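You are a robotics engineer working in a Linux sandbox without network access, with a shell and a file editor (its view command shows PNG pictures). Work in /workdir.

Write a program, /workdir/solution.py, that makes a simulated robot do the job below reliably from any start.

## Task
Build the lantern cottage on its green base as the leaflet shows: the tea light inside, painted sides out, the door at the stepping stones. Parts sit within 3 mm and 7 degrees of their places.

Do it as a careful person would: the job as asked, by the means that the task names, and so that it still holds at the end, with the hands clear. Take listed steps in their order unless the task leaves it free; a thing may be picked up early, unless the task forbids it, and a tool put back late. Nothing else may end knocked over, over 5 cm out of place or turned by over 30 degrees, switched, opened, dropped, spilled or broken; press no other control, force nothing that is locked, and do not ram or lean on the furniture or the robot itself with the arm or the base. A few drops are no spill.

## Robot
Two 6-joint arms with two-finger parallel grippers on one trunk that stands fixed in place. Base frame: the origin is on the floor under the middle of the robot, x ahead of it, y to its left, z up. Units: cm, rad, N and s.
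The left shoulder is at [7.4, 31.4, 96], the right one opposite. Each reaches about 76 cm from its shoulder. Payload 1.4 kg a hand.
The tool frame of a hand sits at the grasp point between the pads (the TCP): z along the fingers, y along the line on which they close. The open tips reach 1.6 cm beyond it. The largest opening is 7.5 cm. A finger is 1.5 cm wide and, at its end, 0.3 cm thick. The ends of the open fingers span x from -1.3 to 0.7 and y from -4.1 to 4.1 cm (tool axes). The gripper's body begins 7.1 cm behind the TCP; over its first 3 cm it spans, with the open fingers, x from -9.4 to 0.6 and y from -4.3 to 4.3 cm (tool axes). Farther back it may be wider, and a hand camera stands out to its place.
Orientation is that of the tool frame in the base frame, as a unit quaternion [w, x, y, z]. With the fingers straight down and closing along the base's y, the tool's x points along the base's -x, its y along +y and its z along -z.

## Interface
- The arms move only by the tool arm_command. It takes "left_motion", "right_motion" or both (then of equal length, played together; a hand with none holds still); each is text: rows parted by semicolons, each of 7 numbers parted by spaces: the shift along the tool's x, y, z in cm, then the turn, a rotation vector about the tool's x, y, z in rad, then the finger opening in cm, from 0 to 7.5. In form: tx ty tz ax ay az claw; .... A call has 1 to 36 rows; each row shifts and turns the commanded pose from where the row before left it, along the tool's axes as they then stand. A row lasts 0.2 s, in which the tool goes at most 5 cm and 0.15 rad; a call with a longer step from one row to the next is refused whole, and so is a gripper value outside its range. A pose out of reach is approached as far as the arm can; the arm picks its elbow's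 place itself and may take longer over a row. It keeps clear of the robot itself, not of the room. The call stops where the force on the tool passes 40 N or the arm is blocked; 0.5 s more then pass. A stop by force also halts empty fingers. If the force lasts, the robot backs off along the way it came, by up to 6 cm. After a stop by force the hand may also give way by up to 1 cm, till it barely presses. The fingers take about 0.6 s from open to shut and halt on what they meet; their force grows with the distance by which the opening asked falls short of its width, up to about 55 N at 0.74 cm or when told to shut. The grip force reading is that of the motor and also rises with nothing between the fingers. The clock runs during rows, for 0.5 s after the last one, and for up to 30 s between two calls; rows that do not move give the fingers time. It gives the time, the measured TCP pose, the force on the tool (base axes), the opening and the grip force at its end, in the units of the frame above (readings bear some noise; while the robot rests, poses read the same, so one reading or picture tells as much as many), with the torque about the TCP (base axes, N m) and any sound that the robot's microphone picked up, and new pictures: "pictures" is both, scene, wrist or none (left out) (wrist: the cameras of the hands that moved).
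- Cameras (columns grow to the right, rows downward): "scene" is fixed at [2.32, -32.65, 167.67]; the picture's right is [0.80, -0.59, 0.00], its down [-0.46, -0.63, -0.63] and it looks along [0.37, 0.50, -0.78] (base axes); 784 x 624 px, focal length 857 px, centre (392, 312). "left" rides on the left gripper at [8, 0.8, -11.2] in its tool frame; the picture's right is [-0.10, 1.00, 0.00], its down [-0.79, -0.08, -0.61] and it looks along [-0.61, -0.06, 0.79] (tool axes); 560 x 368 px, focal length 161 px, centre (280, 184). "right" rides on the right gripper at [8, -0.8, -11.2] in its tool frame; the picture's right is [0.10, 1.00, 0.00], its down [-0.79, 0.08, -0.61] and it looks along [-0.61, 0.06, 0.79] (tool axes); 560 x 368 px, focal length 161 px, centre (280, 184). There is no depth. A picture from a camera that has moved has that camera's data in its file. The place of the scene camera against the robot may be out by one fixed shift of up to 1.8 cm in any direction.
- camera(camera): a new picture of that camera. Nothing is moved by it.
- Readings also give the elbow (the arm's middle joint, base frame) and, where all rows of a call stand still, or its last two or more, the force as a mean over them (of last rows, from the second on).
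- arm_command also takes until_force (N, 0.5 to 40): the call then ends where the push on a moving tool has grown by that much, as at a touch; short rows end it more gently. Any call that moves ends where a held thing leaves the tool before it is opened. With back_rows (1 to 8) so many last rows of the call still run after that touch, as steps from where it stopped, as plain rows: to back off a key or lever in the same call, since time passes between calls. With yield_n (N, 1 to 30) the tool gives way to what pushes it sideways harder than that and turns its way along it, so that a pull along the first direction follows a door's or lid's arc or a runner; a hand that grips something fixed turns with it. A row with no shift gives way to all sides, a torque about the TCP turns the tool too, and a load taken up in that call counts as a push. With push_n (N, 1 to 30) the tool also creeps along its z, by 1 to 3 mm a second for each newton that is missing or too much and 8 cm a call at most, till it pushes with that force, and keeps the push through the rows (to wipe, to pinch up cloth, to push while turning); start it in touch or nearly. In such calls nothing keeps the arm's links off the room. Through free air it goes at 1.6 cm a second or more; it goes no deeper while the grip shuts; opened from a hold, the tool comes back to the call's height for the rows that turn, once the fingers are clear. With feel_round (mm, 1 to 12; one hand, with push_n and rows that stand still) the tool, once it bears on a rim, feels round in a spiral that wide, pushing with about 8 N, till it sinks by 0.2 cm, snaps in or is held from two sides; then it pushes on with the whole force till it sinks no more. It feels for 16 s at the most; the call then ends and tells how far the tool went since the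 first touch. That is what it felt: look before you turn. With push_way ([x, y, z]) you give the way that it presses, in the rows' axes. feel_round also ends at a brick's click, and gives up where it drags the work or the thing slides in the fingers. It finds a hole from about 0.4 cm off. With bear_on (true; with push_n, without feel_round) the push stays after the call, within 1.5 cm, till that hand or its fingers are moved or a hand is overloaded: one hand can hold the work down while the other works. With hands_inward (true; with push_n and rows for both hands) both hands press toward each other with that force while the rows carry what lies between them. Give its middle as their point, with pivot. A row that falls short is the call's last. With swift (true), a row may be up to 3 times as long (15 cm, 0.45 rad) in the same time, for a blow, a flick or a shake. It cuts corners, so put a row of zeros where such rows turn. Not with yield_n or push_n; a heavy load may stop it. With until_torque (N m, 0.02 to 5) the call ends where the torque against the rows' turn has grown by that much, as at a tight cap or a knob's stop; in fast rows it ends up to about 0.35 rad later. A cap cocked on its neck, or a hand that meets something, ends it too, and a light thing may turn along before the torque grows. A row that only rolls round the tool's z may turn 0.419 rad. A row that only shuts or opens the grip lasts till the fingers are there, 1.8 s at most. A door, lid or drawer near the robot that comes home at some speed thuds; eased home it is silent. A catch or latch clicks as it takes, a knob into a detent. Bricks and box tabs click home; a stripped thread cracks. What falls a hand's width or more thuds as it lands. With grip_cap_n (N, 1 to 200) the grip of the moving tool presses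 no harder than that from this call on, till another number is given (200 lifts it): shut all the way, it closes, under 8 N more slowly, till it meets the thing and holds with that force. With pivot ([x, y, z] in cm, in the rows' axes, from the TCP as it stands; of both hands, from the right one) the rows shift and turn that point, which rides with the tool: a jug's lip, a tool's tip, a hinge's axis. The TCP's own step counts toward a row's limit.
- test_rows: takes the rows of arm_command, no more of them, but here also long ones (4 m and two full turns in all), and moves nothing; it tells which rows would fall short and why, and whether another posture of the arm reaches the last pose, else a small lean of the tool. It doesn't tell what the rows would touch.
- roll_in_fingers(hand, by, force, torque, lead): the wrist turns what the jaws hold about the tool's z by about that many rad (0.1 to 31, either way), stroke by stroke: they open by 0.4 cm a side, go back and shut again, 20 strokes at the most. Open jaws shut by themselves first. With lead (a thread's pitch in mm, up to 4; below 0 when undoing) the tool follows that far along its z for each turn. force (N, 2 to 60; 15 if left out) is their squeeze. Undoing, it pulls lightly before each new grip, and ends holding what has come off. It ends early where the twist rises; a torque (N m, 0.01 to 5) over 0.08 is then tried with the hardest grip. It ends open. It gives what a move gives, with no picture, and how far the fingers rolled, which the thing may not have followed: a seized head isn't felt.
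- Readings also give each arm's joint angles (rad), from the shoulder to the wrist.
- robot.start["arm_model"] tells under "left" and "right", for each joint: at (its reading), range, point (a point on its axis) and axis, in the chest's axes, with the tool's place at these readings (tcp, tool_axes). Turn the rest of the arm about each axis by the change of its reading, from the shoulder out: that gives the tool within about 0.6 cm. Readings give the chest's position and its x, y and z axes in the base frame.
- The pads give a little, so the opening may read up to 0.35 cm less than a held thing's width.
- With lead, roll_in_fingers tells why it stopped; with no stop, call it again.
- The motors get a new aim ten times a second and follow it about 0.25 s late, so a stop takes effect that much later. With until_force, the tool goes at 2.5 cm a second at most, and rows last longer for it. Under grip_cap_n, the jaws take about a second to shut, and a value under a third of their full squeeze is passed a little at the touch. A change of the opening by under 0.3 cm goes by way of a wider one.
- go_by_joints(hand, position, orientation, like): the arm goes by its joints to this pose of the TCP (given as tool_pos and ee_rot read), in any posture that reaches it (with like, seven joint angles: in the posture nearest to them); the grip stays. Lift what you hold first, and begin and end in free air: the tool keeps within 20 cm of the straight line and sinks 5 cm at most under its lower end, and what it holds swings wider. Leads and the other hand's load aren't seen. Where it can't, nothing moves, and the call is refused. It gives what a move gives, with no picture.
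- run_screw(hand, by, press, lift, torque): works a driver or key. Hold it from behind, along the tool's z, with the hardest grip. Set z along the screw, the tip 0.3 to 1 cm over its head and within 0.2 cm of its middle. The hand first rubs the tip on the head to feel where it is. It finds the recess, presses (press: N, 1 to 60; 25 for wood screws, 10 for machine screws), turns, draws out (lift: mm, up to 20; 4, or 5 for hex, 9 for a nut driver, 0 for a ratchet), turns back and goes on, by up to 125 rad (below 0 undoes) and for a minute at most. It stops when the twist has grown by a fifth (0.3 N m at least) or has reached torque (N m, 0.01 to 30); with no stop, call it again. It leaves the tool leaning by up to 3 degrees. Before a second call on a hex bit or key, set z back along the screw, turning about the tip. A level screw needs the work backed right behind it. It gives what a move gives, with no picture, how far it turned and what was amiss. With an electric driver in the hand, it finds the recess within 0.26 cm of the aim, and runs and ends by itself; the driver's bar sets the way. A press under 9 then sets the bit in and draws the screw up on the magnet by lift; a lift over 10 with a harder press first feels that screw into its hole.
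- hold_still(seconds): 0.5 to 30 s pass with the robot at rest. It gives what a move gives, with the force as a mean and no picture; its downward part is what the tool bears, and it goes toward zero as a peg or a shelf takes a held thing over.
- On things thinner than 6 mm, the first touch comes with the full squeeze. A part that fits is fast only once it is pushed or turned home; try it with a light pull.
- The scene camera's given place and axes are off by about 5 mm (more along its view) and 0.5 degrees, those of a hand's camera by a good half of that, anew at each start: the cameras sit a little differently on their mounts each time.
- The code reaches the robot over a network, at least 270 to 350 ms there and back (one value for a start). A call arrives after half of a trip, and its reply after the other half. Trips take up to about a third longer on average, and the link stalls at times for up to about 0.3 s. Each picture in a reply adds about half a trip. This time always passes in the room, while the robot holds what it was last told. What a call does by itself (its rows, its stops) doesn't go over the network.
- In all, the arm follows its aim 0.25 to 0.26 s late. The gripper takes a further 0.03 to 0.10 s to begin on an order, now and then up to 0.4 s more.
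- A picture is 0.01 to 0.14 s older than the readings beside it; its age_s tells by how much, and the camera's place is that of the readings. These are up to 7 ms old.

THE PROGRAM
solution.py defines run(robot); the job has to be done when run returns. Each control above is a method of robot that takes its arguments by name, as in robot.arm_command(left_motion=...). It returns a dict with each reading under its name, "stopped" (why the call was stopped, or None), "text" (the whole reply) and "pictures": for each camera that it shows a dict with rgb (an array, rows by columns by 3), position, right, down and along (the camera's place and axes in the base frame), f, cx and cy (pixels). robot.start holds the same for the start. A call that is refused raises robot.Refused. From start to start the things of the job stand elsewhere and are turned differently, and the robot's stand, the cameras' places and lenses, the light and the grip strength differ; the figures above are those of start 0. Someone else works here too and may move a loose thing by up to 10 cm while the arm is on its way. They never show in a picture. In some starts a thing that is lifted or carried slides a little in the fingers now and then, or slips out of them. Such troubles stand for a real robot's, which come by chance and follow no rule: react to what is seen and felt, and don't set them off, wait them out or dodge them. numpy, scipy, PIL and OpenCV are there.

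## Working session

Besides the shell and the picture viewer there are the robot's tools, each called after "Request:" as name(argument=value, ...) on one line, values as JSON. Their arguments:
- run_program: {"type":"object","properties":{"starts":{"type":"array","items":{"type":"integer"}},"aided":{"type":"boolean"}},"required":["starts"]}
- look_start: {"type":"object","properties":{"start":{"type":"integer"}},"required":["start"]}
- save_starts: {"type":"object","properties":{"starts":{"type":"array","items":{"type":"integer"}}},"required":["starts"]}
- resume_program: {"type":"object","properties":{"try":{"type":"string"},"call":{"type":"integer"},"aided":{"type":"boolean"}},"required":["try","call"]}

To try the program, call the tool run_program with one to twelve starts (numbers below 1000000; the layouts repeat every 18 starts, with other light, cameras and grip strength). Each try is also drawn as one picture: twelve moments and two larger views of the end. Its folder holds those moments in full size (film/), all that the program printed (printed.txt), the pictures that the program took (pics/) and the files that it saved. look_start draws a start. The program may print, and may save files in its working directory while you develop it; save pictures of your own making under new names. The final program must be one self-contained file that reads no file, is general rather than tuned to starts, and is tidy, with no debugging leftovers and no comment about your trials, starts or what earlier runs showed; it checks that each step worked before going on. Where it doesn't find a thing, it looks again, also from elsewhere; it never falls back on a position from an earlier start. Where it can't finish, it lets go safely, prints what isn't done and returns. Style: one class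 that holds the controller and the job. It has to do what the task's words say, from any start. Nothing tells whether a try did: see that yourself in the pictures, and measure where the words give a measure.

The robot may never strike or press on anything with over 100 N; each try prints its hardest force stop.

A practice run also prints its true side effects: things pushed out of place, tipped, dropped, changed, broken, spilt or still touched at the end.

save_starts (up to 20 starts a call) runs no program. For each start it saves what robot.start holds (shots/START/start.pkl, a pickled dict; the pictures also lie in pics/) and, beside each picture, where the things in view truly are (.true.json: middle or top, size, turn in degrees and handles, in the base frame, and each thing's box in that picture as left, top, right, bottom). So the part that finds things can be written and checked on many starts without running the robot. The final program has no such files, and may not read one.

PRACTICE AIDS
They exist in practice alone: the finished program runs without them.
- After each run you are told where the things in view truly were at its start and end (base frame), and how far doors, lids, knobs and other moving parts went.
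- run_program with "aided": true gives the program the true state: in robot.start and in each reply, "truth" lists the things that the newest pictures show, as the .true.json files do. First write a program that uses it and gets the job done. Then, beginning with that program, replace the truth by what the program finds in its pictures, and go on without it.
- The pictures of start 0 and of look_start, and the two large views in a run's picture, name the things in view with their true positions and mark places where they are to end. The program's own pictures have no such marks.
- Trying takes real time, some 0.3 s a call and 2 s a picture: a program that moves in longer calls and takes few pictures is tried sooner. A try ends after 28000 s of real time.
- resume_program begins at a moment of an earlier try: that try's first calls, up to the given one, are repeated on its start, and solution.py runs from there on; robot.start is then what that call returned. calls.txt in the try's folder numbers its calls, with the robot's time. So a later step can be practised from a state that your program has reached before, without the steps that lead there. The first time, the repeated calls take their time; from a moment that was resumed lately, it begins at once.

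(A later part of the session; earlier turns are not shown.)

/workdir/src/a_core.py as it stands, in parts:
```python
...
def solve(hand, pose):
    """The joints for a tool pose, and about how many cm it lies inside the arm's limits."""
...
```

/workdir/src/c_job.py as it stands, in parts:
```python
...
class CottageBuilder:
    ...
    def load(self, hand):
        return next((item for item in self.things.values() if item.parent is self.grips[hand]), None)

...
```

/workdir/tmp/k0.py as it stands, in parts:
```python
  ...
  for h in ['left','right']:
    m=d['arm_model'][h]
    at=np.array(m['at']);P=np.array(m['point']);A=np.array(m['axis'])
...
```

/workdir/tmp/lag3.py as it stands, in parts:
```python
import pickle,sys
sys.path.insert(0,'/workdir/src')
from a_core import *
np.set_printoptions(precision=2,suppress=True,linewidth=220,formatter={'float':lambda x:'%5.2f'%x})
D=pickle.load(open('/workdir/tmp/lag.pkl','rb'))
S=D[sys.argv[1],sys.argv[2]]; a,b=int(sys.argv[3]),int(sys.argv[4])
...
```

View /workdir/tmp/a.png

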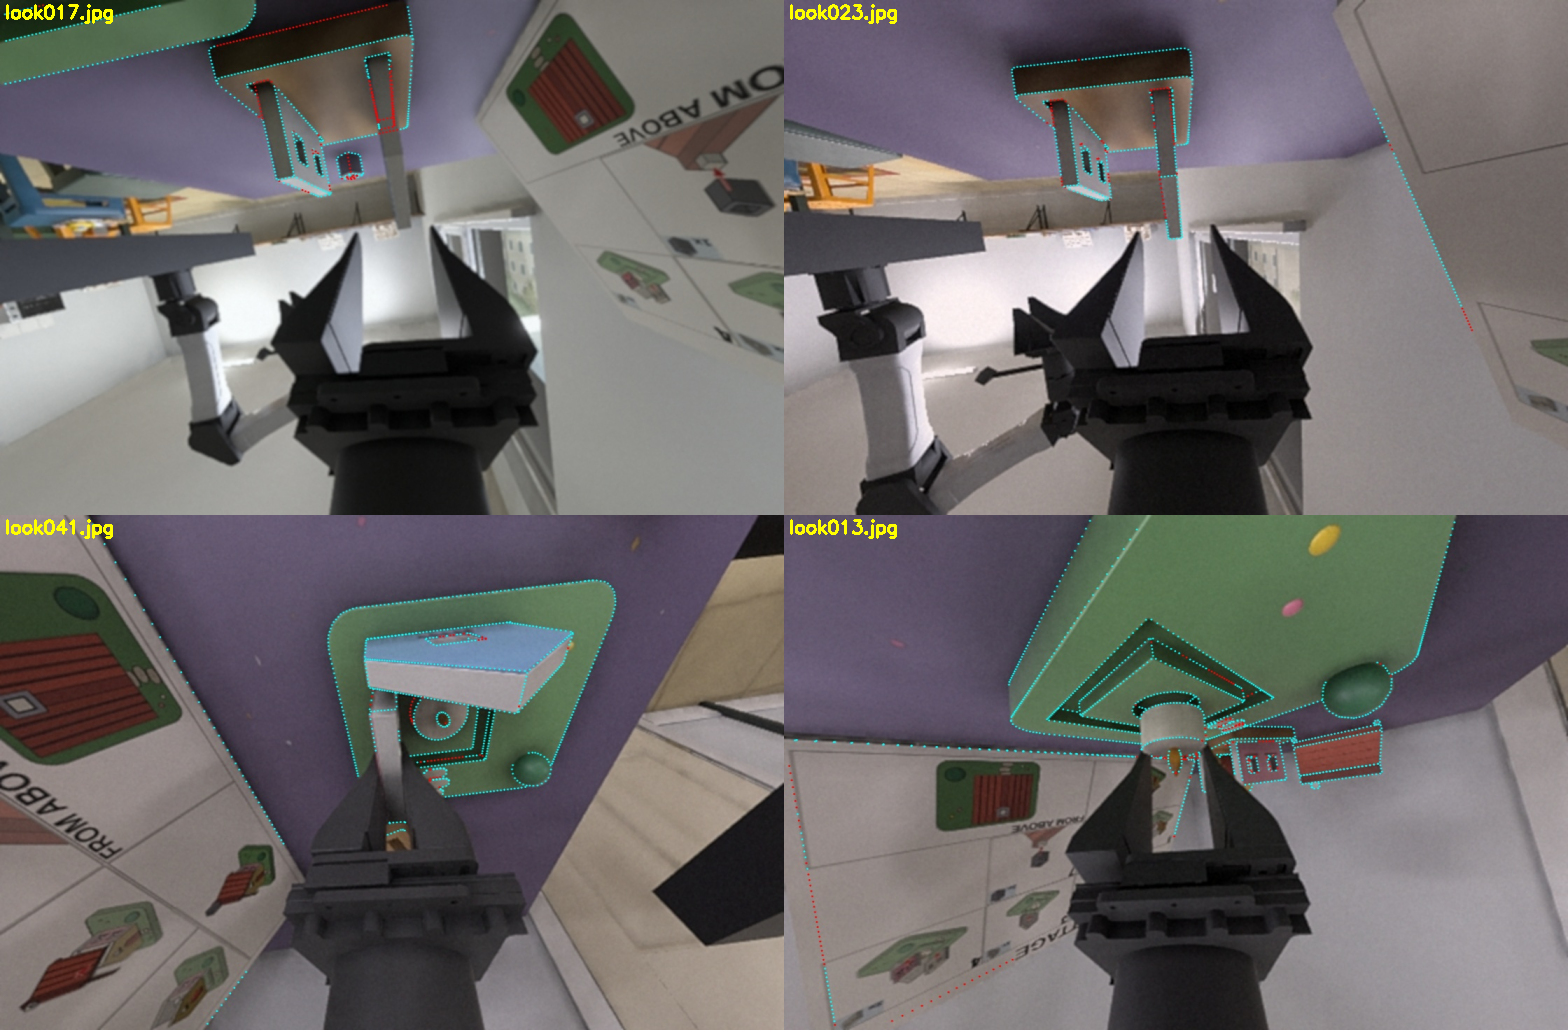

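```bash
cd /workdir; grep -B14 -m1 "PICK window gable right c97" runs/010_start7/printed.txt | cut -c1-220;  grep -A40 "PICK second wall left c124" runs/010_start12/printed.txt | grep -E "RESULT|gap|TRUTH" | tail -4;  python - <<'E'
import pickle,sys
sys.path.insert(0,'/workdir/src')
from a_core import *
np.set_printoptions(precision=2,suppress=True,linewidth=220)
D=pickle.load(open('/workdir/tmp/lag.pkl','rb'))
for s in D['runs/010_start2','left']:
    if s[4] in (288,292,294,296,298,301): print(s[4],s[0][-1],s[1],s[5]['left_joint angles'],solve('left',s[2])[1], s[5]['text'][-200:].replace('\n',' | ') if s[4]==292 else '')
d=pickle.load(open('runs/010_start2/log.pkl','rb'))
print([j['range'] for j in d[0][2]['arm_model']['left']['joints']] if 'joints' in d[0][2]['arm_model']['left'] else d[0][2]['arm_model']['left'])
E
```

```text
RESULT tea light held 
   TRUTH [([40.9, 1.4, 81.1], -122.0, 2, [79.2, 83.0])]
 plan tea light left 3.1 way 8 give [0. 0. 0.] grasp [0.09 0.42 2.68] [ 0.11  0.64 -0.76] 0.0s
PLACE tea light left way 8 c85
  look 38 c87 t197 surp [0.06 -0.13 -0.17 -0.38 -0.45 0.28] grip [0.31 0.00 -0.29 0.06 0.77 -0.05] rel [-0.29 -0.17 4.36 -0.83 5.51 0.39] tea light 60 0.88  0.5s
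  look 39 c89 t200 surp [-0.04 -0.03 -0.03 0.01 0.04 -0.09] grip [0.33 0.01 -0.31 0.05 0.85 -0.04] rel [-0.30 -0.18 2.55 -0.71 5.56 0.22] tea light 65 0.86  0.4s
  look 40 c91 t202 surp [-0.02 0.00 -0.01 -0.04 0.03 -0.01] grip [0.33 0.01 -0.32 0.05 1.10 -0.04] rel [-0.37 0.06 1.31 -0.09 6.40 -0.15] tea light 65 0.84  0.4s
  look 41 c93 t208 surp [-0.02 0.01 0.08 0.17 0.17 -0.01] grip [0.32 0.02 -0.31 0.05 1.21 -0.03] rel [-0.06 -0.05 0.16 -0.19 0.56 -0.36] tea light 43 0.77  0.4s
   gap 0.18 0.08 lag [0.09 0.06 -0.82 0.43 -0.41 0.17] F [1.4, -0.6, 3.7]
   TRUTH [([40.2, 1.8, 77.1], -3.0, 1, [75.2, 79.0])]
  look 42 c97 t214 surp [0.02 -0.03 -0.00 -0.01 -0.14 0.08]   0.4s
RESULT tea light seated [-0.06 -0.07 0.21 0.62 0.36 -0.26]
   TRUTH [([40.2, 1.8, 77.0], -3.0, 0, [75.2, 78.9])]
 plan window gable right 0.5 way 0 give [0. 0. 0.] grasp [0.  0.  7.2] [-0.64  0.   -0.77] 0.3s
PICK window gable right c97
   gap 0.94 0.59 lag [-0.21 -0.08 -0.93 0.67 0.78 0.22] F [0.3, 0.8, 3.4]
   TRUTH [([49.8, 13.4, 79.0], 88.0, 1, [76.0, 82.1]), ([41.7, 13.6, 78.2], -92.0, 0, [75.2, 81.3])]
RESULT second wall held 
   TRUTH [([49.3, 13.5, 81.8], 88.0, 0, [78.7, 84.8]), ([41.7, 13.6, 78.2], -92.0, 0, [75.2, 81.3])]
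288 [-0.78  0.44  2.16 -0.46  0.71  0.34] [-0.79  0.44  2.15 -0.42  0.71  0.35] [0.787, 0.438, 0.0, 2.15, -0.421, 2.279, 0.346] 13.476903908382864 
292 [-0.74  0.47  2.25 -0.61  0.68  0.34] [-0.74  0.47  2.25 -0.58  0.68  0.35] [0.744, 0.469, 0.0, 2.25, -0.581, 2.251, 0.346] 11.204482591597154  | right_elbow: [6.72, -30.19, 122.42] | left joints allow a turn about the tool's z of: [2.443, -1.745] | chest position: [-0.0, -0.01, 96.0] | chest axes: [[1.0, 0.0, 0.0], [0.0, 1.0, 0.0], [0.0, 0.0, 1.0]]
294 [-0.74  0.48  2.25 -0.61  0.68  0.33] [-0.74  0.47  2.25 -0.58  0.68  0.34] [0.74, 0.473, 0.0, 2.25, -0.578, 2.248, 0.344] 11.266447588802887 
296 [-0.7   0.5   2.25 -0.6   0.59  0.39] [-0.7   0.49  2.25 -0.6   0.61  0.39] [0.705, 0.489, 0.0, 2.25, -0.597, 2.182, 0.387] 11.223555890657844 
298 [-0.7   0.38  2.22 -0.46  0.61  0.39] [-0.71  0.39  2.22 -0.43  0.61  0.39] [0.707, 0.393, 0.0, 2.217, -0.429, 2.178, 0.393] 11.943107159022004 
301 [-0.67  0.4   2.34 -0.65  0.56  0.4 ] [-0.67  0.4   2.34 -0.62  0.55  0.4 ] [0.668, 0.4, 0.0, 2.339, -0.616, 2.117, 0.394] 9.062441434928303 
{'at': [0.4379, 0.11432, 0.0, 1.51372, 1.51407, 1.56451, 0.43703], 'range': [[-2.58309, 3.01942], [-1.53589, 2.05949], [0.0, 0.0], [0.03491, 3.05433], [-1.53589, 1.53589], [0.03491, 3.10669], [-2.05949, 2.05949]], 'point': [[6.0, 30.0, -4.09], [7.81, 29.15, 0.0], [7.81, 29.15, 0.0], [10.54, 27.87, 26.23], [33.0, 17.35, 30.81], [36.58, 15.68, 23.41], [32.99, 17.34, 19.88]], 'axis': [[0.0, 0.0, -1.0], [0.424, 0.9056, 0.0], [0.0, 0.0, 0.0], [0.424, 0.9056, 0.0], [0.424, 0.9056, 0.0], [0.9056, -0.424, -0.0007], [0.0032, 0.0054, 1.0]], 'slides': [False, False, False, False, False, False, False], 'tcp': [28.54, 17.27, 6.8], 'tool_axes': [[-1.0, 0.0009, 0.0032], [0.0009, 1.0, -0.0054], [-0.0032, -0.0054,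 -1.0]]}
```

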